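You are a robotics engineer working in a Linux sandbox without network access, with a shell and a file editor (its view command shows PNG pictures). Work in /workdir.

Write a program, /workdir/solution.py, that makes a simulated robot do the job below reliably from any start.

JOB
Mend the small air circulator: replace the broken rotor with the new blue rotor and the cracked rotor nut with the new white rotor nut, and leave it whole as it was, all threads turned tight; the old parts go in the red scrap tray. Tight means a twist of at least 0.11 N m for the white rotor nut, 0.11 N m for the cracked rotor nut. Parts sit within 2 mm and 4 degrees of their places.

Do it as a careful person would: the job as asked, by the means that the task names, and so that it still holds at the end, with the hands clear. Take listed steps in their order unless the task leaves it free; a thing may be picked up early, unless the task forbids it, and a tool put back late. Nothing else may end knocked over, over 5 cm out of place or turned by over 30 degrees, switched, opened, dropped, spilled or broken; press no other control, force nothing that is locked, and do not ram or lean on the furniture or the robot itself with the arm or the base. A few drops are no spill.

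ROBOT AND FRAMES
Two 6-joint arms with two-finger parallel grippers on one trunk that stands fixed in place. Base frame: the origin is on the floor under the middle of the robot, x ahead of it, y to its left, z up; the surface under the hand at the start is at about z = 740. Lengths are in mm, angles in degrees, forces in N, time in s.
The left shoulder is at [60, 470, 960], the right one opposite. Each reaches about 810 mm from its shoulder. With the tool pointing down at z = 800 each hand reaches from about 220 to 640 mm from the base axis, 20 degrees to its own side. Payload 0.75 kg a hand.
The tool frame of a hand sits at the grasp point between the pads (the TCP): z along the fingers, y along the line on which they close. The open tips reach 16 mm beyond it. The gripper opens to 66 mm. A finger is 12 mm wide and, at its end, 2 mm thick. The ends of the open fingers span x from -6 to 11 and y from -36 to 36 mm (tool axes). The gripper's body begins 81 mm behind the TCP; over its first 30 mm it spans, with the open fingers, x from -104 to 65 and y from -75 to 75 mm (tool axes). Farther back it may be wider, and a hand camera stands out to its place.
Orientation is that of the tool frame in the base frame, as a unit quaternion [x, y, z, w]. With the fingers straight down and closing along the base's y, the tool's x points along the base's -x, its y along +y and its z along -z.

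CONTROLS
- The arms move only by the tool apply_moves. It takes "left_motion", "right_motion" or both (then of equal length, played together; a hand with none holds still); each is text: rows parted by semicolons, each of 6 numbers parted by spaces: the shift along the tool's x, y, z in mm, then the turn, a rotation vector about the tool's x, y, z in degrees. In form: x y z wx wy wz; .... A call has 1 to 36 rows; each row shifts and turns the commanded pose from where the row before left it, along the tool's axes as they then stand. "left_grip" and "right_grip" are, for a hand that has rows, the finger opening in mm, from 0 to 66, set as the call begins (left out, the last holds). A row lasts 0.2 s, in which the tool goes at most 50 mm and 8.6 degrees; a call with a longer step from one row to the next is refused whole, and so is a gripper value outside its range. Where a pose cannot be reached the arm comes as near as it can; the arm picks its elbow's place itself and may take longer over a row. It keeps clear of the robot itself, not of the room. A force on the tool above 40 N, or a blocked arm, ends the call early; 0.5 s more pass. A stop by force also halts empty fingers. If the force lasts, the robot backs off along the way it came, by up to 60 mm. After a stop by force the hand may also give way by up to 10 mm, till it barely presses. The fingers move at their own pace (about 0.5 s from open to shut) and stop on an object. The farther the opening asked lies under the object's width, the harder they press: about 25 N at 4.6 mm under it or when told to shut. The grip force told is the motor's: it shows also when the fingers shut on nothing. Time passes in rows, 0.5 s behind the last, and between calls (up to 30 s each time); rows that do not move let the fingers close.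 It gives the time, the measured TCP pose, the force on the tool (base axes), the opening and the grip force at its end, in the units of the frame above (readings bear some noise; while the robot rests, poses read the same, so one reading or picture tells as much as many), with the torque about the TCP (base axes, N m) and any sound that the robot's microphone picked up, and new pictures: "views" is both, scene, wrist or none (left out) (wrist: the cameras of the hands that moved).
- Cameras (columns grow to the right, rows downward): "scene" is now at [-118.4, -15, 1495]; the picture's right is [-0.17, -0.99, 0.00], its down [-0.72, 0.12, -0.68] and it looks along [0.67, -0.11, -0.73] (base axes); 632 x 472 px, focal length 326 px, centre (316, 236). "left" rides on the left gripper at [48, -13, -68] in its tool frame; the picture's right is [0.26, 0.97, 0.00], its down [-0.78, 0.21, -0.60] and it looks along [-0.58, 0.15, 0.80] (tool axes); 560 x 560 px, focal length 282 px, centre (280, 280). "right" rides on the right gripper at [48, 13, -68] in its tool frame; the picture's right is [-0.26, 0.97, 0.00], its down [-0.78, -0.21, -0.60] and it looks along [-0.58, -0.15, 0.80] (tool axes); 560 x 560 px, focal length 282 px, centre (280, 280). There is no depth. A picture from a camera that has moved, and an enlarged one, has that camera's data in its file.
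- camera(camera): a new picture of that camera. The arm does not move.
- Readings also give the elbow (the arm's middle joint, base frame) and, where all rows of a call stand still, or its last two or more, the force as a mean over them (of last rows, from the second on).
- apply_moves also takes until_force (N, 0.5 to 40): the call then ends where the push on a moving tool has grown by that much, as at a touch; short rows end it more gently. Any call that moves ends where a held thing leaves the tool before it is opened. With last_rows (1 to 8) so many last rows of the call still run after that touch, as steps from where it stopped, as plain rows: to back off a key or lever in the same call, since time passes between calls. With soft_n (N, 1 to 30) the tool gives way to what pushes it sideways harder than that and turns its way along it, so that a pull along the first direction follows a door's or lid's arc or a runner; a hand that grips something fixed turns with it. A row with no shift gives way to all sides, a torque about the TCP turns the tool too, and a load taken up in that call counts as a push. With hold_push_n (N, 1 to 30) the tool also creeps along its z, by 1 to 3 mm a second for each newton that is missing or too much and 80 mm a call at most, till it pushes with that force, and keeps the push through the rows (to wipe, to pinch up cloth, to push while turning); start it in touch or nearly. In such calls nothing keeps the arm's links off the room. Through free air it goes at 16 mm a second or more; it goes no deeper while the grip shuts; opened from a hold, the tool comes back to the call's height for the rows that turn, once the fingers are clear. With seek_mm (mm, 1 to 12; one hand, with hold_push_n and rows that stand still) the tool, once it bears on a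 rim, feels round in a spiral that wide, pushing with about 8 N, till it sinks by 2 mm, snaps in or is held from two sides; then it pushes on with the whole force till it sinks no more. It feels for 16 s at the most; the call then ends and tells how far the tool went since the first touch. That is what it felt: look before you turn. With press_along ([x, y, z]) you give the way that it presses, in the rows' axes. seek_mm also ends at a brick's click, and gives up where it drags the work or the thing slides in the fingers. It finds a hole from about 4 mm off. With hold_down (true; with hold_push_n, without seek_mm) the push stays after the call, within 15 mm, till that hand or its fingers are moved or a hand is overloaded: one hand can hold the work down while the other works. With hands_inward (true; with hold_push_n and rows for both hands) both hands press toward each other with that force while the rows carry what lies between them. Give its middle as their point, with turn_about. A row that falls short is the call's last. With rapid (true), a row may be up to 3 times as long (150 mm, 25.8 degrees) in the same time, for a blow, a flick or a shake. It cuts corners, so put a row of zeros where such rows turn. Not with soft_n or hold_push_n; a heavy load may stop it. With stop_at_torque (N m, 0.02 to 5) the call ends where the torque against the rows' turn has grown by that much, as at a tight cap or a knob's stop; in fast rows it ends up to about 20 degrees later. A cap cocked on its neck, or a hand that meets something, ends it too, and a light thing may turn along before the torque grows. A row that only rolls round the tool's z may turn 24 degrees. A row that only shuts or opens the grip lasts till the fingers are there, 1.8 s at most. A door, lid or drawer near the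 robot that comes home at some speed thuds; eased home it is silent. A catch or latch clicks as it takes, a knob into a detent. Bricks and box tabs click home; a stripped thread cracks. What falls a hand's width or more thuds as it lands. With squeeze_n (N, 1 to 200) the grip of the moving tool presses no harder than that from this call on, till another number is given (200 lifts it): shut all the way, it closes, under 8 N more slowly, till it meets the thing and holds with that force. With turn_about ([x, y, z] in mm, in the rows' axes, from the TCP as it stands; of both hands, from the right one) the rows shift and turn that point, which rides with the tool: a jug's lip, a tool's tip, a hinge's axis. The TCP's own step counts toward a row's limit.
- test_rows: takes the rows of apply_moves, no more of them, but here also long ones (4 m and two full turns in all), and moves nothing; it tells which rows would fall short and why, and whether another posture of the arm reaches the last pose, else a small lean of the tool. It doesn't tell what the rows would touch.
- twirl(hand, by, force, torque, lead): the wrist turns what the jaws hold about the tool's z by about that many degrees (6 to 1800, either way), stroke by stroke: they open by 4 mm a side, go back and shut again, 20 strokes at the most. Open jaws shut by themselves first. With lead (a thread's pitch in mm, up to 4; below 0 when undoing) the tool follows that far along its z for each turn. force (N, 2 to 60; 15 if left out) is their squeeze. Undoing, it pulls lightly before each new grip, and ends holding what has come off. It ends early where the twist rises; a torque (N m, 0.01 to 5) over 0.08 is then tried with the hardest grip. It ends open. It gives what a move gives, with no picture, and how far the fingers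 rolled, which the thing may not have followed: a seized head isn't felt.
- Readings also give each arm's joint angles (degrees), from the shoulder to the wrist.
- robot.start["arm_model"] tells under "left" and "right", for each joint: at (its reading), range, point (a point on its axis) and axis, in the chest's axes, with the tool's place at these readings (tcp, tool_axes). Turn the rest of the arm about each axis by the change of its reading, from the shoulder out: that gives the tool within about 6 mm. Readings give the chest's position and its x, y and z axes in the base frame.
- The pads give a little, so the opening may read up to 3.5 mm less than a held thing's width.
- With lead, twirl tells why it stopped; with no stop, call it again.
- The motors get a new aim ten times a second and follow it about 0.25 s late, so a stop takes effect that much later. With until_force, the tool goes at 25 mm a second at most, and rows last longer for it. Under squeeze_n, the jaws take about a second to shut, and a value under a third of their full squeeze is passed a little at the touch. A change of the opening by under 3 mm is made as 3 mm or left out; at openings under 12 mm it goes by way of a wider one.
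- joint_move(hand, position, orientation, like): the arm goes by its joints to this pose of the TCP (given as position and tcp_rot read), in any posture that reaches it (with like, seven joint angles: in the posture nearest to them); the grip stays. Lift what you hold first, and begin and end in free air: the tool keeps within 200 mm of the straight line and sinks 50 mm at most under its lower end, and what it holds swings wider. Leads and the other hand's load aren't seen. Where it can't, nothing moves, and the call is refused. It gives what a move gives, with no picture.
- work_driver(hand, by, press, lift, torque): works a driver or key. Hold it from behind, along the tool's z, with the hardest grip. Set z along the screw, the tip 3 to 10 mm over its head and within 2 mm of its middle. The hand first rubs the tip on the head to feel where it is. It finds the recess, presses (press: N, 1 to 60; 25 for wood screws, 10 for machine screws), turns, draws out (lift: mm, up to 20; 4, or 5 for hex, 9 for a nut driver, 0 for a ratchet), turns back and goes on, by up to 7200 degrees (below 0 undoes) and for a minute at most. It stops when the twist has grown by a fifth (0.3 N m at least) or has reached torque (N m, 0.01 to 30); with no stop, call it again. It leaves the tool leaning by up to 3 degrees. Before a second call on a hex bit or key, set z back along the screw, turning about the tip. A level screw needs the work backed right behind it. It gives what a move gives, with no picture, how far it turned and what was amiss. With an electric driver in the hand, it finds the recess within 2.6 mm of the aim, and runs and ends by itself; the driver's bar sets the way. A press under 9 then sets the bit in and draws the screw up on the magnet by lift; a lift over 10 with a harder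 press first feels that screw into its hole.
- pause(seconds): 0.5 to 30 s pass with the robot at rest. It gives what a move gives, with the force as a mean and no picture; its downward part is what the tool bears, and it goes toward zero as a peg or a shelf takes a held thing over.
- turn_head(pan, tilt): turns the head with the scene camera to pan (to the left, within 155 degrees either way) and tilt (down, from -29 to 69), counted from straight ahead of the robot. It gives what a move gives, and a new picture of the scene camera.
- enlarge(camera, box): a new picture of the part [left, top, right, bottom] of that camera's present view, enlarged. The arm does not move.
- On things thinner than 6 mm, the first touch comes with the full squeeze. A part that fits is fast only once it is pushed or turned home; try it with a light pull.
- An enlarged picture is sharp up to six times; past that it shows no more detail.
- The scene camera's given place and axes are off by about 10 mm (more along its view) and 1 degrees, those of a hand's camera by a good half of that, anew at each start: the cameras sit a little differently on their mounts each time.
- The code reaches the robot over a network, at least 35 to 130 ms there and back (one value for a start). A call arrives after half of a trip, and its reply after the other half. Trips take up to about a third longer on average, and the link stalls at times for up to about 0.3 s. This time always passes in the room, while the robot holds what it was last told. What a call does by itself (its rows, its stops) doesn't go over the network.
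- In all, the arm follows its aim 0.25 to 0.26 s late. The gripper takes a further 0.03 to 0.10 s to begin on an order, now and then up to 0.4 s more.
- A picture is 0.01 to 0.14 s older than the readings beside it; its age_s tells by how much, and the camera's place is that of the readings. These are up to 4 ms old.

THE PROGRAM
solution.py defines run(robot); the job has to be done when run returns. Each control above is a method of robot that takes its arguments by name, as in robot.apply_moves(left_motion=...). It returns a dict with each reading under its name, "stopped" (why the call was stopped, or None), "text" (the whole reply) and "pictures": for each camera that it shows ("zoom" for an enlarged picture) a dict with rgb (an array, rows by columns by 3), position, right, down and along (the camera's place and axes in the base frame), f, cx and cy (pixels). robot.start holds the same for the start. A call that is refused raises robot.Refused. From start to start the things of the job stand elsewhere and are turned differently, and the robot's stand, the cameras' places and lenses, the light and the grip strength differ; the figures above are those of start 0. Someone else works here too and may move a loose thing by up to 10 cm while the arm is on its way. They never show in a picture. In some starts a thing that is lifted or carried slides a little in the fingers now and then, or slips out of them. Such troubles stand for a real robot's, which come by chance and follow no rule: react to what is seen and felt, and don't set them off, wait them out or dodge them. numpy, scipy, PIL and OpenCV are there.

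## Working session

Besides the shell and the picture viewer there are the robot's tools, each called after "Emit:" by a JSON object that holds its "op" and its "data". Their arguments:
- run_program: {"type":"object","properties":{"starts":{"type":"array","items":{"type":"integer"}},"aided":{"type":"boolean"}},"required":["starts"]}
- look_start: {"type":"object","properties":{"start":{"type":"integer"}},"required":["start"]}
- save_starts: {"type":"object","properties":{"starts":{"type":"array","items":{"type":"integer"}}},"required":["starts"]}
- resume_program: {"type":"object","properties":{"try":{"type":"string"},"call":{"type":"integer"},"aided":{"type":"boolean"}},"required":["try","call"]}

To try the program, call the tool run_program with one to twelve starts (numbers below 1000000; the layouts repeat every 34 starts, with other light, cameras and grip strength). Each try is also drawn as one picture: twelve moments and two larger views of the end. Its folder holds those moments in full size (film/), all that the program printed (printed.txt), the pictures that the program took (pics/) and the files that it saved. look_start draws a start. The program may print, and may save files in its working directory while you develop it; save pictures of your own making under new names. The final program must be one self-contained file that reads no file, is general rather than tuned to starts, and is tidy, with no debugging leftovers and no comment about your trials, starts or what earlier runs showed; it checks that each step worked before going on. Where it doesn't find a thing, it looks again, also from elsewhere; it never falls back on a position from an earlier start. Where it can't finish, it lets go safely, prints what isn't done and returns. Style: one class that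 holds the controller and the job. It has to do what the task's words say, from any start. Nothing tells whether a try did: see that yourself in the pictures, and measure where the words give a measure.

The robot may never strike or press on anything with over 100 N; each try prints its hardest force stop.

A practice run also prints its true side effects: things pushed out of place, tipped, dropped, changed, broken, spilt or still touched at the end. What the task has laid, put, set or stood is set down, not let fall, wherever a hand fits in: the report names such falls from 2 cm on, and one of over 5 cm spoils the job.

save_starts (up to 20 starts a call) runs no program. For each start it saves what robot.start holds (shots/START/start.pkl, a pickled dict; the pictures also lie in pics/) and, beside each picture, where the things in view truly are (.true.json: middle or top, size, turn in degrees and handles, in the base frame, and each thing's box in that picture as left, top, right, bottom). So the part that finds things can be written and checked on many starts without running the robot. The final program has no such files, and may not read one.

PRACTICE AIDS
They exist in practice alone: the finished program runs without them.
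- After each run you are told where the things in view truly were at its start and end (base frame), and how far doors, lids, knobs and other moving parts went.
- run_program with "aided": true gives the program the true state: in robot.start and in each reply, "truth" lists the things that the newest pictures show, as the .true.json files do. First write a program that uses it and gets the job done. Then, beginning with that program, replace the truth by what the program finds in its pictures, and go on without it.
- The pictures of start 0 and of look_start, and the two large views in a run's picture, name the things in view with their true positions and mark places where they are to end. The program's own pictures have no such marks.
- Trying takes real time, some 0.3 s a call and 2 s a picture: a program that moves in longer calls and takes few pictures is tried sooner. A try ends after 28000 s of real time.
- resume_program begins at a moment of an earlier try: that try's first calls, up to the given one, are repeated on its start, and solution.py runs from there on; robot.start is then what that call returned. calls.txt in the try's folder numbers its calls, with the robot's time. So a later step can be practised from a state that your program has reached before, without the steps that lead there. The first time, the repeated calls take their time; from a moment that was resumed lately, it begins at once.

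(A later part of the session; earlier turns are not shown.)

```bash
cd /workdir && cat src/vision.py
```

```text
    # ------------------------------------------------------------------ seeing

    def picture(self, camera, box=None):
        """A new white-balanced picture, in which the board's grey is about one."""
        if box is None:
            shot = self.call("camera", camera=camera)["pictures"][camera]
        else:
            shot = self.call("enlarge", camera=camera, box=[int(v) for v in box])["pictures"]["zoom"]
        return self.develop(camera, shot)

    def develop(self, camera, shot):
        image = cv2.GaussianBlur(shot["rgb"].astype(np.float32), (0, 0), 0.7)
        if camera not in self.greys:
            pixels = image[::4, ::4].reshape(-1, 3)
            level = pixels.mean(1)
            pixels = pixels[(level > 60) & (level < 215)]
            tint = np.ptp(pixels, axis=1) / pixels.mean(1)
            self.greys[camera] = np.median(pixels[tint <= np.percentile(tint, 30)], axis=0)
        axes = Rotation.from_matrix(np.transpose([shot["right"], shot["down"], shot["along"]])).as_matrix()
        return SimpleNamespace(image=image / self.greys[camera], focal=shot["f"], camera=camera,
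                               centre=np.array([shot["cx"], shot["cy"]]), size=np.array(image.shape[1::-1]),
                               pose=frame(shot["position"] - self.origin, axes),
                               hidden=np.zeros(image.shape[:2], np.uint8))

    def hide(self, view, points):
        """Leave out of the view all that lies behind the hull of these points, given in the camera's frame."""
        points = np.c_[points[:, :2], np.maximum(points[:, 2], 5)]
        cv2.fillConvexPoly(view.hidden, cv2.convexHull(self.project(view, points).astype(np.int32)), 1)

    def look(self, arm, place=None):
        """A picture from the hand's camera, with its calibrated pose; round a given place, enlarged twice."""
        box = None
        if place is not None:
            ray = carry(inv(self.tool(arm) @ self.lens(arm, arm.fit)), place)
            middle = np.clip(ray[:2] / max(ray[2], 1) * 282 + 280, 140, 420).round()
            box = np.r_[middle - 140, middle + 140]
        return self.place_view(arm, self.picture(arm.name, box))

    def overview(self):
        """A picture of the whole work place from the head's camera, with its calibrated pose."""
        view = self.picture("scene", [96, 71, 536, 401])
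        view.pose = view.pose @ self.head_error
        self.take_grey(view)
        return view

    def place_view(self, arm, view):
        lens = self.lens(arm, arm.fit)
        view.pose, view.q, view.hidden = self.tool(arm) @ lens, arm.q, 0 * view.hidden
        for side in (1, -1):
            self.hide(view, carry(inv(lens), (FINGER_HULL + [0, arm.gap / 2, 0]) * [1, side, 1]))
        return view

    @staticmethod
    def project(view, points):
        """Pixels for points given in the camera's frame."""
        return points[..., :2] / np.maximum(points[..., 2:], 1) * view.focal + view.centre

    @staticmethod
    def sample(image, pixels):
        pixels = np.clip(pixels - 0.5, -9, 9999).astype(np.float32)
        colours = cv2.remap(image, pixels, None, cv2.INTER_LINEAR, borderMode=cv2.BORDER_REPLICATE)
        return np.dstack([colours, np.log((colours[..., 0] + 0.08) / (colours[..., 1] + 0.08))])

    def shown(self, view, pixels):
        """Which pixels lie in the picture and clear of the fingers."""
        inside = ((pixels > 3) & (pixels < view.size - 3)).all(-1)
        index = np.clip(pixels, 0, view.size - 1).astype(int)
        return inside & (view.hidden[index[..., 1], index[..., 0]] == 0)

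    def take_grey(self, view):
        """Renew the white balance from the bare board, wherever the view shows enough of it."""
        x, y = np.meshgrid(np.arange(-165, 130, 8.0), np.arange(-290, 260, 8.0))
        pixels = self.project(view, carry(inv(view.pose), np.dstack([x, y, 0 * x])))
        colours = self.sample(view.image, pixels)[self.shown(view, pixels) & (np.hypot(x, y) > 130), :3]
        tints = np.log(colours + 0.02) - np.log(colours + 0.02).mean(1, keepdims=True)
        colours = colours[(np.abs(tints).max(1) < 0.2) & (colours.mean(1) > 0.5) & (colours.mean(1) < 1.5)]
        if len(colours) > 150:
            grey = np.median(colours, axis=0)
            self.greys[view.camera] = self.greys[view.camera] * grey
            view.image = view.image / grey

    def level_view(self, view, centre, span, cell):
        """The view laid on a level grid around the centre: its colours, which of them are shown, and their places."""
        steps = np.arange(-int(span / cell), int(span / cell) + 1) * cell
        x, y = np.meshgrid(steps, steps)
        places = np.dstack([x, y, 0 * x]) + centre
        pixels = self.project(view, carry(inv(view.pose), places))
        return self.sample(view.image, pixels), self.shown(view, pixels), places

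    def blob_map(self, view, colour, centre, radius, span, cell):
        """How well a level disc of this colour and size stands out, on a grid around the centre."""
        margin = int(3 * radius / cell)
        colours, shown, places = self.level_view(view, centre, span + margin * cell, cell)
        score = shown * (cv2.GaussianBlur(colours @ colour, (0, 0), 0.55 * radius / cell)
                         - cv2.GaussianBlur(colours @ colour, (0, 0), 1.4 * radius / cell))
        return score[margin:-margin, margin:-margin], places[margin:-margin, margin:-margin]

    def tint_map(self, view, thing, centre, span):
        """How well a patch of the thing's tint stands out, however it may lie, on a grid around the centre."""
        colours, shown, places = self.level_view(view, centre + 0.7 * thing.height * UP, span, 2)
        red, green, blue = np.log(colours[..., :3] + 0.08).transpose(2, 0, 1)
        misses = np.dstack([red - green, blue - green, 0.6 * green]) - thing.tint
        likeness = np.exp(-(misses ** 2).sum(-1) / 0.03)
        return (cv2.GaussianBlur(likeness * shown, (0, 0), thing.patch / 4)
                - cv2.GaussianBlur(likeness, (0, 0), thing.patch)), places

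    def scan(self, view, thing, pose, span, turns):
        """Try a thing's outline at shifts and turns round a pose. Gives the best score and its pose."""
        steps = np.arange(-(span // thing.pitch), span // thing.pitch + 1) * thing.pitch
        shifts = np.array([[x, y, 0] for x in steps for y in steps])
        best = (-1, pose)
        for turn in turns:
            turned = pose @ upright(0, turn)
            outline = placed(turned, thing.outline(carry(inv(turned), view.pose[:3, 3])))
            outline = outline[::len(outline) // 100 + 1]
            inner, outer = (self.project(view, carry(inv(view.pose), shifts[:, None] + outline[:, :3] + side))
                            for side in (-thing.pitch * outline[:, 6:9], thing.pitch * outline[:, 6:9]))
            drops = contrast(self.sample(view.image, inner), self.sample(view.image, outer), outline[:, 9:])
            scores = (np.clip(drops / 0.25, -0.3, 1) * self.shown(view, inner) * self.shown(view, outer)).mean(1)
            scores -= abs(turn) * 2e-4
            if scores.max() > best[0]:
                best = (scores.max(), shifted(turned, shifts[scores.argmax()]))
        return best

    def find_edges(self, view, relative, outline, reach):
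        """Search across each point of the outline for the place where its colour ends."""
        points = carry(relative, outline[:, :3])
        pixels = self.project(view, points)
        tangents, outs = (self.project(view, points + 0.01 * outline[:, k:k + 3] @ relative[:3, :3].T) - pixels
                          for k in (3, 6))
        normals = np.c_[-tangents[:, 1], tangents[:, 0]] / (norm(tangents, axis=1)[:, None] + 1e-12)
        normals *= np.sign((outs * normals).sum(1))[:, None]
        offsets = np.arange(-reach - 3, reach + 3.01, 0.5)
        colours = self.sample(view.image, pixels[:, None] + normals[:, None] * offsets[:, None])
        drops = contrast(colours[:, 3:-9], colours[:, 9:-3], outline[:, None, 9:])
        falls = contrast(colours[:, :-2], colours[:, 2:], outline[:, None, 9:])
        best = (drops * (1 - 0.3 * (offsets[6:-6] / reach) ** 2)).argmax(1)
        window = best[:, None] + np.arange(2, 11)
        weights = np.maximum(np.take_along_axis(falls, window - 1, 1), 0) ** 2 + 1e-12
        found = pixels + normals * ((weights * offsets[window]).sum(1) / weights.sum(1))[:, None]
        visible = self.shown(view, pixels) & (points[:, 2] > 15)
        return found, normals, visible, visible & (drops.max(1) > 0.07) & self.shown(view, found)

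    def match(self, view, relative, shape, spread, reach, start=None, grain=1):
        """Fit a shape's pose in the camera's frame to the edges in the view.

        The spread (deviations or a covariance, in the shape's frame) tells how sure the given pose is;
        reach and grain, in pixels, how far off its edges may lie at first and in the end.
        """
        prior = inv(spread if np.ndim(spread) == 2 else np.diag(np.square(spread)))
        step = np.zeros(6) if start is None else start
        reaches = [max(grain + 1, reach * 0.65 ** k) for k in range(int(np.log(max(reach / 2, 1)) / 0.43) + 3)]
        for reach in reaches:
            outline = shape(inv(relative @ nudge(step))[:3, 3])
            found, normals, visible, good = self.find_edges(view, relative @ nudge(step), outline, reach)

            def misses(x):
                pixels = self.project(view, carry(relative @ nudge(x), outline[good, :3]))
                return ((pixels - found[good]) * normals[good]).sum(1)

            scale = max(grain / 2, reach / 5)
            for _ in range(4):
                miss, jacobian = slopes(misses, step)
                weights = 1 / (scale ** 2 + miss ** 2) / 3
                information = jacobian.T @ (jacobian * weights[:, None])
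                step = step - np.linalg.solve(information + prior, jacobian.T @ (weights * miss) + prior @ step)
        pose = relative @ nudge(step)
        miss, jacobian = slopes(lambda x: misses(step_of(nudge(step) @ nudge(x))), np.zeros(6))
        weights = 1 / (scale ** 2 + miss ** 2) / 3
        hits = int((np.abs(miss) < grain).sum())
        return SimpleNamespace(pose=pose, hits=hits, share=hits / max(visible.sum(), 1), odds=step @ prior @ step,
                               information=jacobian.T @ (jacobian * weights[:, None]),
                               gradient=jacobian.T @ (weights * miss))

    # ------------------------------------------------------------------ calibrating

    def seen_from(self, arm, q, fit):
        """The work frame in the camera's frame; without joint angles, the tool's frame in it."""
        lens = self.lens(arm, fit)
        return inv(lens if q is None else self.tool(arm, q, fit) @ lens)

    def expected(self, arm, q):
        """What seen_from gives with the present calibration, and the covariance of that."""
        relative = self.seen_from(arm, q, arm.fit)
        jacobian = slopes(lambda fit: step_of(inv(relative) @ self.seen_from(arm, q, fit)), arm.fit)[1]
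        return relative, jacobian @ arm.doubt @ jacobian.T + self.view_noise(relative, q)

    @staticmethod
    def view_noise(relative, q):
        """The scatter that no calibration explains, as a covariance in the seen frame."""
        if q is None:
            return np.diag(np.square([0.4, 0.4, 0.4, 0.4, 0.4, 0.4]))
        ahead = relative.copy()
        ahead[2, 3] -= 80
        jacobian = slopes(lambda x: step_of(inv(ahead) @ nudge(x) @ ahead), np.zeros(6))[1]
        return jacobian @ np.diag(VIEW_NOISE ** 2) @ jacobian.T

    def learn(self, arm, q, result):
        """Add a matched view to the arm's calibration, and fit the calibration to all views."""
        damping = inv(np.eye(6) + result.information @ self.view_noise(result.pose, q))
        arm.views.append((q, inv(result.pose), damping @ result.information, damping @ result.gradient))
        for _ in range(2):
            information, gradient = np.diag(FIT_SPREAD ** -2), arm.fit / FIT_SPREAD ** 2
            for q, back, weight, pull in arm.views:
                miss, jacobian = slopes(lambda fit: step_of(back @ self.seen_from(arm, q, fit)), arm.fit)
                information = information + jacobian.T @ weight @ jacobian
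                gradient = gradient + jacobian.T @ (weight @ miss + pull)
            arm.doubt = inv(information)
            arm.fit = arm.fit - arm.doubt @ gradient

    def sight_fingers(self, arm, view):
        """Find the camera's place on the hand from the outline of the open fingers."""
        outline = np.vstack([
            edge(*(ends + [0, arm.gap / 2, 0]) * [1, side, 1], np.multiply(out, [1, side, 1]), DARK, count)
            for ends, out, count in zip(FINGER_EDGES, ([1, 1, 0], [0, -1, 1], [-1, -1, 0]), (20, 6, 30))
            for side in (1, -1)])
        shade = SimpleNamespace(**vars(view))
        shade.image, shade.hidden = np.minimum(view.image, 0.75), 0 * view.hidden
        relative, spread = self.expected(arm, None)
        result = max((self.match(shade, relative, lambda eye: outline, spread, reach) for reach in (60, 35, 15)),
                     key=lambda result: result.hits)
        if result.share > 0.75:
            self.learn(arm, None, result)
        self.place_view(arm, view)

    def sight_scene(self, arm, view, share):
        """Match the closed fan and the board in a view from the hand, and learn from it if this share of them fits."""
        relative, spread = self.expected(arm, view.q)
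        view.pose = inv(relative)
        marks = self.scene_outline(view.pose[:3, 3])[::5, :3]
        marks = marks[self.shown(view, self.project(view, carry(relative, marks)))]
        if len(marks) < 6:
            return False
        jacobian = slopes(lambda x: self.project(view, carry(relative @ nudge(x), marks)).ravel(), np.zeros(6))[1]
        blur = np.sqrt(np.percentile(((jacobian @ spread) * jacobian).sum(1), 80))
        start = self.first_guess(view, relative, spread) if blur > 3 and len(arm.views) < 3 else None
        result = self.match(view, relative, self.scene_outline, 2 * spread, np.clip(3 * blur, 5, 12), start)
        if result.hits < 40 or result.share < share or result.odds > 25:
            return False
        self.learn(arm, view.q, result)
        return True

    @staticmethod
    def scene_outline(eye):
        """The edges of the board, the empty pin holders and the closed fan."""
        (x0, y0), (x1, y1) = BOARD
        rim = ring(104.2 * UP, 82, WHITE, 120)
        return np.vstack([
            edge([x1, y0, 0], [x1, y1, 0], [1, 0, 0], DARK, 75), edge([x0, y0, 0], [x1, y0, 0], [0, -1, 0], DARK, 33),
            edge([x0, y1, 0], [x1, y1, 0], [0, 1, 0], DARK, 33), rim[np.abs(rim[:, 0]) > 14],
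            far_side(ring(134.2 * UP, 20.9, TEAL, 48), eye),
            *[ring(holder + 12 * UP, 3.3, DARK, 24) for holder in HOLDERS],
            *[rectangle(holder + 12 * UP, (11.06, 11.06), ORANGE + WHITE, 10) for holder in HOLDERS],
            *[far_side(ring(lug + 115.9 * UP, 8.5, ORANGE, 32), eye) for lug in LUGS]])

    def first_guess(self, view, relative, spread):
        """A first step toward the fan's pose in the view, from the coloured hub and pins."""
        marks, pixels = [], []
        for colour, centre, radius in self.coloured_marks():
            score, places = self.blob_map(view, colour, centre, radius, 55, 1.5)
            best = np.unravel_index(score.argmax(), score.shape)
            if score[best] > 0.12:
                marks.append(centre)
                pixels.append(self.project(view, carry(relative, places[best])))
        step = np.zeros(6)
        for scale in (40, 20, 10, 5, 3, 3) if marks else ():
            miss, jacobian = slopes(
                lambda x: (self.project(view, carry(relative @ nudge(x), marks)) - pixels).ravel(), step)
            weights = np.repeat(1 / (1 + (norm(miss.reshape(-1, 2), axis=1) / scale) ** 2), 2) / 9
            step = step - np.linalg.solve(jacobian.T @ (jacobian * weights[:, None]) + inv(spread),
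                                          jacobian.T @ (weights * miss) + inv(spread) @ step)
        return step

    @staticmethod
    def coloured_marks():
        return [(TEAL, 133 * UP, 21)] + [(ORANGE, lug + 114 * UP, 9) for lug in LUGS]

    def find_fan(self):
        """Find the fan with the head's camera and put the work frame there."""
        self.call("turn_head", pan=-8, tilt=50)
        view = self.picture("scene", [96, 71, 536, 401])
        middle = np.array([480, -130, BOARD_HEIGHT]) - self.origin
        maps = [self.blob_map(view, colour, centre + middle, radius, 280, 3)
                for colour, centre, radius in self.coloured_marks()]
        score = np.prod([np.clip(score, 0, 0.4) for score, _ in maps], axis=0)
        best = np.unravel_index(score.argmax(), score.shape)
        if score[best] < 0.08 ** 3:
            raise Setback("the fan isn't seen")
        shift = maps[0][1][best] * [1, 1, 0]
        self.origin, view.pose = self.origin + shift, shifted(view.pose, -shift)
        result = self.match(view, inv(view.pose), self.scene_outline, [6, 6, 12, 1.2, 1.2, 1.2], 10)
        if result.share < 0.4:
            raise Setback("the fan's board isn't seen")
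        self.head_error = inv(result.pose @ view.pose)

    def calibrate(self, arm, outlooks):
        """Look at the scene from these outlooks; a doubtful view waits till the clear ones have been learnt."""
        doubtful = []
        for place, turn, lean, distance in outlooks:
            self.travel(arm, self.outlook(arm, place, turn, lean, distance), grip=66)
            view = self.look(arm, place if distance < 80 else None)
            if distance >= 80:
                self.take_grey(view)
            if not arm.views:
                self.sight_fingers(arm, view)
            if not self.sight_scene(arm, view, 0.72):
                doubtful.append(view)
        if sum(not self.sight_scene(arm, view, 0.5) for view in doubtful) > 0.4 * len(outlooks):
            arm.fit, arm.doubt, arm.views = np.zeros(18), np.diag(FIT_SPREAD ** 2), []
            raise Setback("the %s hand's camera doesn't see the fan as expected" % arm.name)

    def outlook(self, arm, place, turn, lean, distance):
        """A pose that points at the place from a distance, drawn back and leaning as far as the reach needs."""
        azimuth = self.azimuth(arm, place)
        for extra in range(60):
            pose = aim(place - 3 * extra * along(azimuth), azimuth + turn, lean + extra / 2) @ frame(-distance * UP)
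            if self.joints_for(arm, pose) is not None:
                break
        return pose
```

```bash
cd /workdir && cat src/parts.py
```

```text
    # ------------------------------------------------------------------ the things

    @staticmethod
    def make_thing(name, outline, pitch, state="fixed", seat=None, level=0, turns=(0,), grain=1.0, **sizes):
        """A thing that can be found by its outline, searched in steps of its pitch and at these turns.

        A loose thing also has a radius, a height, and a tint (log of red and of blue over green, and of brightness)
        on a patch of some radius. A part has the width and height of its grip, a seat in the fan,
        the height over that seat at which it enters it, and how far in it must be to have found its way.
        """
        return SimpleNamespace(name=name, outline=outline, pitch=pitch, state=state, seat=seat, level=level,
                               turns=turns, grain=grain, pose=frame(level * UP), proud=0, refuted=[],
                               seen=state != "missing", shaken=False, **sizes)

    def make_parts(self):
        make = self.make_thing
        nut = dict(pitch=2.5, seat=100 * UP, grain=3, radius=14, height=18, width=24.2, grip=5, entry=10, bite=1.8,
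                   pinch=0, patch=12)
        rotor = dict(pitch=4, seat=72 * UP, turns=range(-36, 36, 6), radius=63, height=28, width=30.8, grip=18,
                     entry=38, bite=4, pinch=1.5, patch=40)
        self.fan = make("fan", self.fan_outline, 2, radius=101)
        self.rim = make("fan's rim", self.round_outline, 2, radius=101)
        self.lugs = make("lugs", self.lug_outline, 1.5)
        self.tray = make("scrap tray", tray_outline, 8, "missing", turns=range(-90, 90, 6), grain=2.5, radius=85,
                         height=8, patch=90, tint=(0.65, -0.09, -0.07))
        self.pins = [make("guard pin", partial(silhouette, PIN, RED), 1.5, "fitted", lug + 93 * UP, grain=1.5,
                          radius=9, height=25, width=14.3, grip=16.5, entry=11, bite=7, pinch=0.5, latched=True,
                          patch=8, tint=(0.44, -0.63, 0.1))
                     for lug in LUGS]
        self.guard = make("guard", self.guard_outline, 3, "fitted", 94 * UP, turns=range(-90, 90, 3),
                          radius=101, height=42, width=40.7, grip=33, entry=7, bite=4.2, pinch=1.5,
                          patch=24, tint=(-0.36, 0, 0))
        self.old_nut = make("cracked rotor nut", lambda eye: self.nut_outline(self.old_nut, RED, eye), state="fitted",
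                            tint=(0.35, -0.32, -0.17), **nut)
        self.new_nut = make("white rotor nut", lambda eye: self.nut_outline(self.new_nut, WHITE, eye), state="missing",
                            tint=(0.02, -0.05, 0.41), **nut)
        self.old_rotor = make("broken rotor", partial(rotor_outline, YELLOW), state="fitted", tint=(0.12, -0.46, 0.2), **rotor)
        self.new_rotor = make("blue rotor", partial(rotor_outline, BLUE), state="missing", tint=(-0.37, 0.27, 0.15), **rotor)
        self.parts = [*self.pins, self.guard, self.old_nut, self.old_rotor, self.new_nut, self.new_rotor]
        self.follow_fan()

    def fan_outline(self, eye):
        if self.guard.state != "fitted":
            return np.vstack([rim_outline(100, 2.9, 102), ring(100 * UP, 74.9, DARK, 60)])
        rows = rim_outline(104.2, 3.35)
        for pin, lug in zip(self.pins, LUGS):
            if pin.state == "fitted":
                head = far_side(ring(lug + 115.9 * UP, 8.5, ORANGE, 40), eye)
                rows = np.vstack([rows[norm((rows[:, :3] - lug)[:, :2], axis=1) > 13], head])
        return rows

    def round_outline(self, eye):
        """What the fan shows at any turn."""
        if self.guard.state != "fitted":
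            return np.vstack([ring(100 * UP, 82, WHITE, 120), ring(100 * UP, 74.9, DARK, 60)])
        return np.vstack([ring(104.2 * UP, 82, WHITE, 120), far_side(ring(134.2 * UP, 20.9, TEAL, 48), eye)])

    def lug_outline(self, eye):
        rows = self.fan_outline(eye)
        return rows[norm(rows[:, :2], axis=1) > 83]

    def guard_outline(self, eye):
        """The hub, and for the turn the pins: they hang straight in the held guard, but may lean in one that lies."""
        held = self.guard.state == "held"
        rows = [far_side(ring(40.2 * UP, 20.9, TEAL, 60 if held else 180), eye)]
        rim = rim_outline(10.2, 3.35)
        for pin, lug in zip(self.pins, LUGS):
            if pin.state == "fitted":
                foot = lug - 0.8 * held * UP
                rows.append(placed(frame(foot), silhouette(PIN[3:], RED, eye - foot))[::1 if held else 2])
                rim = rim[norm((rim[:, :3] - lug)[:, :2], axis=1) > 13]
        return np.vstack(rows + [rim] * held)

    @staticmethod
    def nut_outline(nut, colour, eye):
        """In the hand's shade a nut's own colour doesn't stand out."""
        return silhouette(NUT, ANY if nut.state == "held" else colour, eye)

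    def seat_of(self, part):
        return carry(self.fan.pose, part.seat)

    def host_of(self, part):
        """What to look at for a part's seat: off the shaft, the fan's turn matters too."""
        return self.fan if part in self.pins else self.rim

    def follow_fan(self):
        for part in self.parts:
            if part.state == "fitted":
                part.pose, part.level = self.fan.pose @ frame(part.seat + part.proud * UP), part.seat[2] + part.proud

    def locate(self, view, thing, span):
        """Measure a standing thing within span of where it is believed to be. Tells whether it is there."""
        body = self.fan if thing is self.rim else thing
        pose = upright(np.r_[body.pose[:2, 3], body.level], turn_of(body.pose))
        pose = self.scan(view, thing, pose, span, thing.turns)[1]
        relative = inv(view.pose) @ pose
        distance = norm(carry(relative, thing.outline(inv(relative)[:3, 3])[:, :3]), axis=1).mean()
        doubt = 8 if thing.shaken else 1 if view.camera == "right" else 3
        turn = 4 if len(thing.turns) > 1 else 1.5 if thing is self.fan else 0.01
        result = self.match(view, relative, thing.outline, [4, 4, 0.8 * doubt, 0.3 * doubt, 0.3 * doubt, turn],
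                            max(4, 1.5 * thing.pitch * view.focal / distance), grain=thing.grain)
        found = result.hits >= 15 and result.share > 0.55 and result.odds < 25
        if found:
            body.pose = view.pose @ result.pose
        if body is self.fan:
            self.follow_fan()
        return found

    def sight(self, arm, thing, span=10):
        """Take a picture from the hand and locate the thing in it."""
        view = self.look(arm, thing.pose[:3, 3] + 10 * UP if thing.radius < 20 else None)
        if arm.held:
            relative = inv(self.lens(arm, arm.fit)) @ arm.held.in_hand
            self.hide(view, carry(relative, arm.held.outline(inv(relative)[:3, 3])[:, :3]))
        return self.locate(view, thing, span)

    def confirm(self, arm, thing, span=14):
        if not self.sight(arm, thing, span):
            raise Setback("the %s isn't seen where it should be" % thing.name)

    def survey(self):
        """Measure the fan from above its middle: its place by the rim, then its turn by the lugs."""
        arm, fan = self.right, self.fan
        self.park(self.left)
        for _ in range(4):
            heading = turn_of(fan.pose)
            pose = aim(fan.pose[:3, 3] + 8 * along(heading), heading)
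            self.travel(arm, self.raised(arm, pose, 175 if self.guard.state == "fitted" else 158), grip=66)
            view = self.look(arm)
            if self.locate(view, self.rim, 60):
                score, fan.pose = self.scan(view, self.lugs, fan.pose, 0, np.arange(-60, 110) - heading)
                if score > (0.35 if abs(turn_of(fan.pose) - heading) < 4 else 0.7) and self.locate(view, fan, 2):
                    return
        raise Setback("the fan isn't seen where it should be")

    def measure_hold(self, arm):
        """Measure how the held part sits in the fingers. Tells whether it was seen."""
        part = arm.held
        view = self.look(arm, carry(self.tool(arm), self.pinch(part)) if part.radius < 20 else None)
        pinch = inv(part.in_hand) @ frame(self.pinch(part))
        jacobian = slopes(lambda x: step_of(pinch @ nudge(x) @ inv(pinch)), np.zeros(6))[1]
        spread = jacobian @ np.diag(np.square([2, 0.5, 2, 0.7, 3, 3 if part.radius > 20 else 1])) @ jacobian.T
        relative = inv(self.lens(arm, arm.fit)) @ part.in_hand
        starts = [(2, 0), (5, 0), (10, 0)] + [(4, turn) for turn in (-3, 3) if part is self.guard]
        result = max((self.match(view, relative, part.outline, spread * reach / 2, reach * view.focal / 110,
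                                 np.eye(6)[5] * turn, part.grain) for reach, turn in starts),
                     key=lambda result: result.hits - result.odds)
        seen = result.hits >= 15 and result.share > 0.6
        if seen:
            part.in_hand = self.lens(arm, arm.fit) @ result.pose
        return seen

    def lose(self, arm):
        """The held part is gone from the fingers: expect it straight below."""
        part, arm.held = arm.held, None
        pose = self.tool(arm) @ part.in_hand
        part.state = "fitted" if norm(self.seat_of(part)[:2] - pose[:2, 3]) < 8 else "missing"
        part.pose, part.shaken = upright(pose[:3, 3] * [1, 1, 0], turn_of(pose)), True
        part.proud = THREAD_LENGTH * (part in (self.old_nut, self.new_nut))
        self.follow_fan()
        raise Setback("the %s slipped out of the fingers" % part.name)

    def search(self, thing):
        """Look for a missing thing with the head and from a hand where it last was; then from the hands all over."""
        places = [thing.pose[:3, 3] * [1, 1, 0]] if thing.seen else []
        if len(thing.refuted) > 1:
            places += [np.array([20.0, y, 0]) for y in (-380, -130, 100, 330)]
        views = []
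        for place in places:
            for arm in sorted(self.arms, key=lambda arm: norm(place - self.mount(arm)[:3, 3])):
                if arm.views and not arm.held:
                    self.park(self.other(arm))
                    self.travel(arm, self.outlook(arm, place, 0, 0, 220), grip=66)
                    views.append(self.look(arm))
                    break
        for arm in self.arms:
            self.park(arm)
        score, place, view = max((self.likeliest(view, thing) for view in views + [self.overview()]),
                                 key=lambda find: find[0])
        if score < 0.15:
            thing.refuted.append(self.fan.pose[:2, 3])
            raise Setback("the %s isn't seen" % thing.name)
        thing.state, thing.level, thing.seen = "loose", self.floor(place), True
        guess = upright(np.r_[place, thing.level], turn_of(thing.pose))
        score, pose = self.scan(view, thing, guess, thing.patch, thing.turns)
        thing.pose = pose if score > 0.3 else guess

    def likeliest(self, view, thing):
        """The best score for the thing's tint in the view, with its place and the view."""
        for x, y, radius, top in self.bulk(thing):
            hull = np.vstack([ring([x, y, 0], 0.8 * radius, ANY), ring([x, y, top], radius + 2, ANY)])
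            self.hide(view, carry(inv(view.pose), hull[:, :3]))
        score, places = self.tint_map(view, thing, -30 * along(90), 560)
        places = places[..., :2]
        on_board = ((BOARD[0] + 12 < places) & (places < BOARD[1] - 12)).all(-1)
        near = thing.seen & (norm(places - thing.pose[:2, 3], axis=-1) < 130)
        score *= (np.abs(places[..., 0]) < 220) * (0.2 + 0.4 * near + 0.4 * (on_board | (thing is self.guard)))
        for place in thing.refuted[1:]:
            score *= norm(places - place, axis=-1) > 15
        best = np.unravel_index(score.argmax(), score.shape)
        return score[best] / (1 if thing.seen else 0.6), places[best], view

    def floor(self, place):
        """The height of the tray's floor at this place, or the board's, or that of the table beside it."""
        if self.tray.seen and self.beside_tray(place) < 0:
            return TRAY_FLOOR
        return 0 if (BOARD[0] < place[:2]).all() and (place[:2] < BOARD[1]).all() else GUARD_REST[2]

    def beside_tray(self, place):
        """How far a place lies outside the tray's rim."""
        return (np.abs(carry(inv(self.tray.pose), np.r_[place[:2], 0])[:2]) - TRAY).max()

    # ------------------------------------------------------------------ planning

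    @staticmethod
    def pinch(part):
        """The point between the pads that lies on the held part's axis."""
        return np.array([part.pinch, 0, 11.0])

    def grip_pose(self, part, place, heading, lean, roll=0):
        """The tool's pose for holding the part upright with its foot at the place."""
        height = part.grip + 8 * np.sin(np.radians(lean)) + 5 * np.cos(np.radians(lean))
        return aim(place + height * UP, heading, lean) @ upright(0, -roll) @ frame(-self.pinch(part))

    @staticmethod
    def carry_pose(part, target, heading):
        """The tool's pose that stands the held part at the target; without a heading, turned like it, too."""
        tool = inv(part.in_hand)
        if heading is None:
            return target @ tool
        return upright(target[:3, 3], heading + 90 - bearing(tool[:3, 1])) @ tool

    def bulk(self, but):
        """Upright cylinders round all that stands about, but for one part."""
        rows = [np.c_[carry(self.fan.pose, FAN_BULK[:, :3] * [1, 1, 0])[:, :2], FAN_BULK[:, 2:]],
                [[x, y, 16, 12] for x, y, _ in HOLDERS]]
        rows += [[[*part.pose[:2, 3], part.radius, part.level + part.height]] for part in self.parts
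                 if part is not but and (part.state == "loose" or part.state == "fitted" == self.guard.state)]
        return np.vstack(rows)

    def clearance(self, arm, part, pose):
        """How far the open hand keeps from the tray's rim and from all else at this pose."""
        fingers = mirrored(FINGER_CORNERS + [0, part.width / 2 + 7, 0])
        points = carry(pose, np.vstack([fingers, mirrored(BODY_CORNERS), carry(arm.lens, CAMERA_CORNERS)]))
        bulk = self.bulk(part)
        beside = norm(points[:, None, :2] - bulk[:, :2], axis=2) - bulk[:, 2]
        return min(points[len(fingers):, 2].min() - 27, np.maximum(beside - 2, points[:, 2:] - bulk[:, 3]).min())

    def heading_for(self, arm, part, place, lean):
        """The most fitting heading at which the arm can hold the part at this place and above it, or None."""
        best = self.azimuth(arm, place)
        if part is self.guard:
            headings = [turn_of(self.fan.pose) if place[2] > 50 else 0 if part.state != "loose" else turn_of(part.pose)]
        elif part in self.pins and place[2] > 50:
            headings = np.linspace(turn_of(self.fan.pose), best, 5)
        else:
            headings = best + np.array(sorted(range(-120, 121, 15), key=abs))
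        poses = [self.grip_pose(part, place, heading, lean) for heading in headings]
        rooms = [10 if place[2] > 50 else min(self.clearance(arm, part, pose), 10) for pose in poses]
        for k in sorted(range(len(poses)), key=lambda k: 0.4 * k - rooms[k]):
            if rooms[k] > 3 and all(self.joints_for(arm, shifted(poses[k], lift * UP), 10) is not None
                                    for lift in (part.entry + 20, 0)):
                return headings[k]
        return None

    def plan(self, arm, part, places, leans=range(0, 51, 5)):
        """The least lean at which the arm can hold the part at all these places, with a heading for each."""
        for lean in leans:
            headings = [self.heading_for(arm, part, place, lean) for place in places]
            if None not in headings:
                return SimpleNamespace(lean=lean, headings=headings)
        return None

    def least_lean(self, part, heading):
        """How far the right hand must lean to reach a part on the fan at this heading."""
        for lean in range(45):
            if self.joints_for(self.right, self.grip_pose(part, part.pose[:3, 3] + 8 * UP, heading, lean), 4) is not None:
                break
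        return lean

    def free_spot(self, part, arms):
        """A free spot on the board that these arms reach, with the fingers as upright as may be."""
        bulk = self.bulk(part)
        spots = [np.array([x, y, 0.0]) for x in range(-160, -50, 10) for y in range(-100, 300, 10)]
        spots.sort(key=lambda spot: max(norm(spot - self.mount(arm)[:3, 3]) for arm in arms))
        for margin, leans in ((20, (0, 10)), (20, (20,)), (10, (0, 10, 20, 30, 40))):
            for spot in spots:
                room = min((norm(bulk[:, :2] - spot[:2], axis=1) - bulk[:, 2]).min(), self.beside_tray(spot))
                if room > part.radius + margin and all(
                        self.plan(arm, part, [spot], [part.lean] if arm.held is part else leans) for arm in arms):
                    return spot
        raise Setback("there is no room to set the %s down" % part.name)
```

```bash
cd /workdir && sed -n 1,420p src/job.py
```

```text
    # ------------------------------------------------------------------ handling

    def approach(self, arm, part, heading, lean, roll=0):
        """Look at the part from just above, and bring the open fingers round it."""
        for _ in range(3):
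            place = part.pose[:3, 3]
            pose = self.grip_pose(part, place, heading, lean, roll)
            self.travel(arm, self.raised(arm, pose, pose[2, 3] + HOVER), grip=part.width + 14)
            if part.state == "fitted":
                self.confirm(arm, self.host_of(part))
            if not self.sight(arm, part, 5 if part.state == "fitted" else 30):
                if part.shaken or part.state != "fitted":
                    part.state = "missing"
                    part.refuted.append(place[:2])
                part.shaken = True
                raise Setback("the %s isn't where it was seen" % part.name)
            if norm(part.pose[:3, 3] - place) < 10:
                break
        part.refuted.clear()
        pose = self.grip_pose(part, part.pose[:3, 3], heading, lean, roll)
        if part.level < 50 and self.clearance(arm, part, pose) < 2:
            raise Setback("there is no room for the hand at the %s" % part.name)
        if not self.move(arm, pose) or norm(self.settle(arm, self.pinch(part), carry(pose, self.pinch(part)), 1, 4)) > 4:
            raise Setback("the fingers met something on the way to the %s" % part.name)
        self.relax(arm)

    def shut_on(self, arm, part):
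        self.set_grip(arm, 0)
        if abs(arm.gap - part.width) > 2.8:
            self.set_grip(arm, part.width + 14)
            raise Setback("the fingers didn't close on the %s" % part.name)

    def take_over(self, arm, part):
        """Note that the part now rides with the hand, midway between the pads."""
        part.in_hand = inv(self.tool(arm)) @ part.pose
        part.in_hand[1, 3] -= carry(part.in_hand, (part.grip + 5) * UP)[1]
        arm.held, part.state, part.shaken = part, "held", False

    def pick(self, arm, part, plan):
        lift = part.entry + 15 if part.state == "fitted" else 15
        self.approach(arm, part, plan.headings[0], plan.lean)
        self.shut_on(arm, part)
        self.take_over(arm, part)
        if part is self.guard and part.level > 50 and self.holds_fast(arm, 6):
            self.release(arm, "fitted", part.level)
            for pin in self.pins:
                pin.latched = None
            raise Setback("the guard is still held by a pin")
        self.rise(arm, lift)

    def release(self, arm, state, level):
        part, arm.held = arm.held, None
        pose = self.tool(arm) @ part.in_hand
        part.pose, part.level, part.state = upright(np.r_[pose[:2, 3], level], turn_of(pose)), level, state
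        self.set_grip(arm, part.width + 14)
        self.follow_fan()
        self.rise(arm, part.height - part.grip + 10)

    def set_down(self, arm, target, heading):
        part = arm.held
        self.travel(arm, shifted(self.carry_pose(part, target, heading), 30 * UP))
        self.measure_hold(arm)
        self.move(arm, shifted(self.carry_pose(part, target, heading), -0.5 * UP), pace=10, free=False)
        self.release(arm, "loose", target[2, 3])

    def offer(self, arm, heading):
        """Bring the held part over the mouth of its seat. Gives its foot on the tool, and that mouth."""
        part = arm.held
        self.travel(arm, shifted(self.carry_pose(part, self.fan.pose @ frame(part.seat), heading), (part.entry + 15) * UP))
        if not self.measure_hold(arm):
            raise Setback("the %s isn't seen in the fingers" % part.name)
        if part is not self.guard:
            self.confirm(arm, self.rim, 8)
        self.move(arm, shifted(self.carry_pose(part, self.fan.pose @ frame(part.seat), heading), (part.entry + 6) * UP))
        return part.in_hand[:3, 3], self.seat_of(part) + part.entry * UP

    def insert(self, arm, heading):
        """Put the held part on the shaft. Where it is blocked, tap on the likeliest untried place."""
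        part = arm.held
        foot, mouth = self.offer(arm, heading)
        slant = self.slant(arm, foot)
        places = np.array([[x, y, 0] for x in range(-12, 13) for y in range(-12, 13)]) / 3
        odds = np.exp(-norm(places, axis=1) ** 2 / 3.5)
        for _ in range(7):
            offset = places[(np.exp(-norm(places[:, None] - places, axis=2) ** 4) @ odds).argmax()]
            self.settle(arm, foot, mouth + offset + 3.5 * slant, 0.45, 8)
            landing = carry(self.tool(arm), foot) - mouth
            if self.lower(arm, foot, mouth[2] - 1.5, 3, slant) < mouth[2] + 1 and (
                    self.lower(arm, foot, mouth[2] - part.bite - 2.5, 3) < mouth[2] - part.bite
                    or part is self.new_nut and self.holds_fast(arm)):
                return
            odds *= 1 - 0.85 * np.exp(-norm(places - landing + landing[2] * slant, axis=1) ** 4)
            here = carry(self.tool(arm), foot)
            self.creep(arm, foot, here + (mouth[2] + 3.5 - here[2]) * slant)
        raise Setback("the %s doesn't go into its place" % part.name)

    def pin_tips(self):
        """Where the tips of the pins that hang in the held guard are, from the mouths of their holes."""
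        guard = inv(self.fan.pose) @ self.tool(self.right) @ self.guard.in_hand
        return carry(guard, LUGS) - LUGS - self.guard.seat - self.guard.entry * UP

    def land_guard(self):
        """Lower the guard onto the fan. A pin left beside its hole would topple, so draw back from any such landing."""
        arm, guard = self.right, self.guard
        for tries in range(18):
            if tries % 6 == 0:
                foot, mouth = self.offer(arm, None)
            self.settle(arm, foot, mouth + 3.5 * UP, 0.8, 6)
            for _ in range(3):
                skew = turn_of(inv(self.fan.pose) @ self.tool(arm) @ guard.in_hand)
                if abs(skew) > 0.15:
                    self.twist(guard, -arm.q[5] - skew)
            if self.pins_enter(foot, mouth):
                self.lower(arm, foot, mouth[2] - guard.entry - 2, 3)
                if self.pin_tips()[:, 2].max() > 1.5 - guard.entry:
                    self.rock(arm, 1.5)
                    self.lower(arm, foot, mouth[2] - guard.entry - 2, 4)
                if self.pin_tips()[:, 2].max() < -guard.bite:
                    return
            self.creep(arm, foot, np.r_[carry(self.tool(arm), foot)[:2], mouth[2] + 4])
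        raise Setback("the guard doesn't go into its place")

    def pins_enter(self, foot, mouth):
        """Step the guard down till both pins are in their holes, or one comes down too far off. Tells which it was."""
        caught = np.zeros(2, bool)
        for _ in self.descend(self.right, foot, mouth[2] - 5, 2.5, through=mouth, stride=1.2):
            tips = self.pin_tips()
            if (~caught & (tips[:, 2] < 0.3) & (norm(tips[:, :2], axis=1) > PIN_CATCH)).any():
                break
            caught |= tips[:, 2] < -1.5
            if caught.all():
                break
        return caught.all()

    def holds_fast(self, arm, force=4):
        """Pull lightly on the held part. Tells whether it stayed; otherwise the hand is a little higher now."""
        foot = arm.held.in_hand[:3, 3]
        low = carry(self.tool(arm), foot)
        for pull in range(0, force + 1, 2):
            self.creep(arm, foot, low + 5 * UP, -pull)
            if carry(self.tool(arm), foot)[2] > low[2] + 2.8:
                return False
        self.relax(arm)
        return True

    def need(self, arm, part, places, leans=range(0, 51, 5)):
        plan = self.plan(arm, part, places, leans)
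        if plan is None:
            raise Setback("the %s hand finds no way to hold the %s" % (arm.name, part.name))
        self.park(self.other(arm))
        return plan

    def carry_to(self, arm, part, place):
        """Pick the part up unless it is in the hand. Gives the heading for holding it at the place."""
        if arm.held is not part:
            if part.state == "missing":
                self.search(part)
            plan = self.need(arm, part, [part.pose[:3, 3], place])
            part.lean = plan.lean
            self.pick(arm, part, plan)
        return self.need(arm, part, [place], [part.lean]).headings[0]

    def bring_within_reach(self, arm, part, place, leans):
        """Have a part stand where this arm can pick it up for the place, moving it with either arm if need be."""
        if part.state == "missing":
            self.search(part)
        if arm.held is part and not self.plan(arm, part, [place], [part.lean]):
            carrier = arm
        elif arm.held is part or part.state != "held" and self.plan(arm, part, [part.pose[:3, 3], place], leans):
            return
        else:
            plans = [(plan.lean, k) for k, other in enumerate(self.arms)
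                     if (plan := self.plan(other, part, [part.pose[:3, 3]]))]
            carrier = next((other for other in self.arms if other.held is part), None)
            if carrier is None and not plans:
                raise Setback("neither hand can get at the %s" % part.name)
            carrier = carrier or self.arms[min(plans)[1]]
        self.set_aside(carrier, part, self.arms)

    def set_aside(self, arm, part, arms):
        spot = self.free_spot(part, arms)
        self.set_down(arm, frame(spot), self.carry_to(arm, part, spot))

    # ------------------------------------------------------------------ turning

    def stand_over(self, part, roll):
        """Bring the open right hand round a part on the fan's axis, as upright as the reach allows."""
        heading = self.azimuth(self.right, part.pose[:3, 3])
        part.lean = self.least_lean(part, heading)
        self.park(self.left)
        self.approach(self.right, part, heading, part.lean, roll)

    def twist(self, part, roll, push=0, pace=21):
        """Roll the right hand to this angle from its arm's bearing, while it pushes down on the part."""
        arm = self.right
        path = np.linspace(arm.q, np.r_[arm.q[:5], -roll], int(abs(roll + arm.q[5]) / pace) + 2)
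        self.follow(arm, [arm.q] * (2 if push else 0) + list(path), wound=self.winding(arm, self.pinch(part), push),
                    rapid=True)
        if self.stop and "left the tool" not in self.stop:
            raise Setback("the hand was stopped at the %s" % part.name)

    def let_go(self, part):
        self.relax(self.right)
        self.set_grip(self.right, part.width + 14)

    def wrench(self, part, turn, push):
        """Turn a part on the fan's axis while pushing down on it. Gives how far the fan turned along."""
        before = turn_of(self.fan.pose)
        self.stand_over(part, -turn / 2)
        self.shut_on(self.right, part)
        self.twist(part, turn / 2, push, pace=4)
        self.let_go(part)
        self.fan.pose = self.fan.pose @ upright(0, turn / 2)
        self.survey()
        return wrapped(turn_of(self.fan.pose) - before)

    def turn_fan_back(self):
        """Turn the closed fan by the guard's hub to how it stood; should the hub slip, bear some of its weight."""
        for pull in (1, 2, 3, 4):
            turn = turn_of(self.fan.pose)
            if abs(turn) > 12:
                self.wrench(self.guard, -turn, -pull)
        if abs(turn_of(self.fan.pose)) > 25:
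            raise Setback("the fan doesn't turn back on its board")

    def swing_back(self, nut, roll):
        """Let go of the nut, turn the open hand back and centre it for the next stroke."""
        arm, point = self.right, self.pinch(nut)
        self.let_go(nut)
        self.twist(nut, roll)
        self.sight(arm, self.rim, 6)
        self.settle(arm, point, carry(self.grip_pose(nut, nut.pose[:3, 3], 0, nut.lean), point), 0.8, 4)
        self.relax(arm)

    def follow_thread(self, nut, turn):
        nut.proud = np.clip(nut.proud + turn / 360 * THREAD_PITCH, 0, THREAD_LENGTH)
        self.follow_fan()

    def unscrew(self):
        arm, nut = self.right, self.old_nut
        if nut.state != "fitted":
            return
        self.survey()
        for push in (10, 16, 22) if nut.proud == 0 else ():
            turned = self.wrench(nut, 28, push)
            if turned < 8:
                break
            self.wrench(nut, -turned, 0)
        self.stand_over(nut, -STROKE)
        turns = nut.proud / THREAD_PITCH
        while turns < 2 * THREAD_LENGTH / THREAD_PITCH:
            self.shut_on(arm, nut)
            self.twist(nut, STROKE, 8)
            self.follow_thread(nut, 2 * STROKE)
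            turns += STROKE / 180
            if turns > THREAD_LENGTH / THREAD_PITCH + 0.7 and self.comes_off(nut):
                return
            self.swing_back(nut, -STROKE)
        raise Setback("the cracked nut doesn't come off")

    def comes_off(self, nut):
        """Lift the gripped nut a little, and keep it if the fan stays behind."""
        arm, low = self.right, self.tool(self.right)
        self.take_over(arm, nut)
        self.rise(arm, 10)
        if self.tool(arm)[2, 3] > low[2, 3] + 5 and self.sight(arm, self.rim, 4):
            nut.lean, nut.in_hand = 0, frame(nut.in_hand[:3, 3], aim(0, 0)[:3, :3])
            self.rise(arm, 12)
            return True
        self.move(arm, low, free=False)
        arm.held, nut.state = None, "fitted"
        return False

    def screw_on(self):
        """Run the white nut down till its twist shows it tight, and find it tight again under a new grip."""
        arm, nut = self.right, self.new_nut
        self.survey()
        self.stand_over(nut, STROKE)
        tight = False
        for _ in range(14):
            self.shut_on(arm, nut)
            if nut.proud - STROKE / 180 * THREAD_PITCH > 0.5:
                self.turn_down(nut, STROKE, -STROKE, 21)
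            else:
                was_tight = tight
                end, tight = self.feel_down(nut, 3 if tight else 10)
                if was_tight and tight and STROKE - end < 40:
                    self.let_go(nut)
                    return
            self.swing_back(nut, STROKE)
        raise Setback("the white nut doesn't get tight")

    def turn_down(self, nut, start, end, pace):
        """Turn the nut on with the fan pressed down. Gives its twist beyond the wrist's usual friction."""
        self.twist(nut, end, 10, pace)
        self.follow_thread(nut, end - start)
        self.twists.append(self.now["right_ft_torque"][2])
        return self.twists[-1] - np.median(self.twists)

    def feel_down(self, nut, step):
        """Make a stroke in short steps till the twist is high, or stays raised as the fan slips.

        Gives the last roll, and whether that happened.
        """
        roll, raised = STROKE, 0
        while roll - step >= -STROKE:
            twist = self.turn_down(nut, roll, roll - step, 8)
            roll, raised = roll - step, raised + step if twist > TIGHT else 0
            if twist > 1.8 * TIGHT or raised > 22:
                return roll, True
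            step = 3.5 if twist > 0.6 * TIGHT else min(2 * step, 10)
        return roll, False

    # ------------------------------------------------------------------ the steps

    def prepare(self):
        for arm in self.arms:
            self.park(arm)
        if not self.right.views:
            self.find_fan()
            self.calibrate(self.right, RIGHT_OUTLOOKS)
            self.park(self.right)
        if not self.left.views:
            self.calibrate(self.left, LEFT_OUTLOOKS)
        for thing in (self.new_nut, self.new_rotor, self.tray):
            self.search(thing)

    def loosen_pin(self, pin):
        """Draw a pin out of its catch, and leave it standing in the guard's lug to ride along."""
        for _ in range(3 if pin.latched is not False else 0):
            self.pry_pin(pin)
            if not pin.latched:
                pin.latched = False
                return
        if pin.latched:
            raise Setback("the guard pin doesn't come loose")

    def pry_pin(self, pin):
        """Grip the pin with the fingertips on the lug and lean the hand back, so that they lever it out.

        That force stays within the fan, which a pull would tip.
        """
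        arm, point, place, heading = self.right, self.pinch(pin), self.seat_of(pin), turn_of(self.fan.pose)
        if self.least_lean(pin, heading) > 3:
            heading += np.copysign(45, self.azimuth(arm, place) - heading)
        self.park(self.left)
        self.approach(arm, pin, heading, self.least_lean(pin, heading))
        self.set_grip(arm, pin.width + 4)
        self.lower(arm, point, pin.level + 13, 4)
        self.shut_on(arm, pin)
        start, pivot, leaned = self.tool(arm), carry(self.tool(arm), point), 0
        for loose in (not pin.latched for _ in range(6)):
            self.lean_over(start, pivot, heading, leaned + np.array([1.3, 2.7, 4]), self.winding(arm, point, 5))
            leaned += 4
            if loose and (leaned > 12 or pin.latched is False):
                break
        low = carry(self.tool(arm), point)
        for pull in (0, 2):
            if not pin.latched and carry(self.tool(arm), point)[2] < low[2] + 0.8:
                self.creep(arm, point, low + 2 * UP, -pull)
        self.lower(arm, point, low[2] + 2.5, 2, self.slant(arm, point))
        self.relax(arm)
        self.set_grip(arm, pin.width + 10)
        if norm(carry(self.tool(arm), point)[:2] - low[:2]) > 2.5:
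            self.settle(arm, point, low + 1.5 * UP, 1.5, 3)
        self.rise(arm, 20)

    def lean_over(self, start, pivot, heading, angles, wound):
        """Lean the right hand from its starting pose through these angles, about a pivot."""
        arm = self.right
        path = [self.joints_for(arm, frame(pivot, spin(along(heading - 90) * angle)) @ shifted(start, -pivot))
                for angle in angles]
        self.follow(arm, [arm.q] + [q for q in path if q is not None], wound=wound)

    def lay_guard_aside(self):
        for pin in self.pins if self.guard.state == "fitted" else ():
            self.loosen_pin(pin)
        self.carry_to(self.right, self.guard, GUARD_REST)
        self.set_down(self.right, frame(GUARD_REST), None)

    def scrap(self, part, offset):
        """Lay an old part in the tray with the left hand, and see that it is there."""
        arm = self.left
        if part is self.old_nut:
            self.unscrew()
        if part.state == "missing":
            self.search(part)
        if part.level != TRAY_FLOOR or part.state == "held":
            self.bring_within_reach(arm, part, carry(self.tray.pose, offset), range(0, 36, 5))
            heading = self.carry_to(arm, part, carry(self.tray.pose, offset))
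            self.travel(arm, self.raised(arm, self.carry_pose(part, self.tray.pose @ frame(offset), heading), 150))
            self.find_tray()
            self.set_down(arm, self.tray.pose @ frame(offset), heading)
        self.check_tray([part])

    def find_tray(self):
        view = self.overview()
        if not self.locate(view, self.tray, 110):
            self.search(self.tray)
            raise Setback("the scrap tray isn't where it was seen")
        return view

    def check_tray(self, parts):
        self.park(self.left)
        view = self.find_tray()
        for part in parts:
            score, places = self.tint_map(view, part, self.tray.pose[:3, 3], 140)
            best = np.unravel_index(score.argmax(), score.shape)
            part.state = "scrapped" if score[best] > 0.15 and self.beside_tray(places[best]) < -8 else "missing"
            if part.state == "missing":
                raise Setback("the %s isn't seen in the tray" % part.name)

    def fit_rotor(self):
        arm, rotor = self.right, self.new_rotor
        self.bring_within_reach(arm, rotor, self.seat_of(rotor), range(0, 21, 5))
        heading = self.carry_to(arm, rotor, self.seat_of(rotor))
        self.insert(arm, heading)
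        self.move(arm, self.carry_pose(rotor, frame(self.seat_of(rotor)), heading), pace=6, free=False)
        self.release(arm, "fitted", rotor.seat[2])
```

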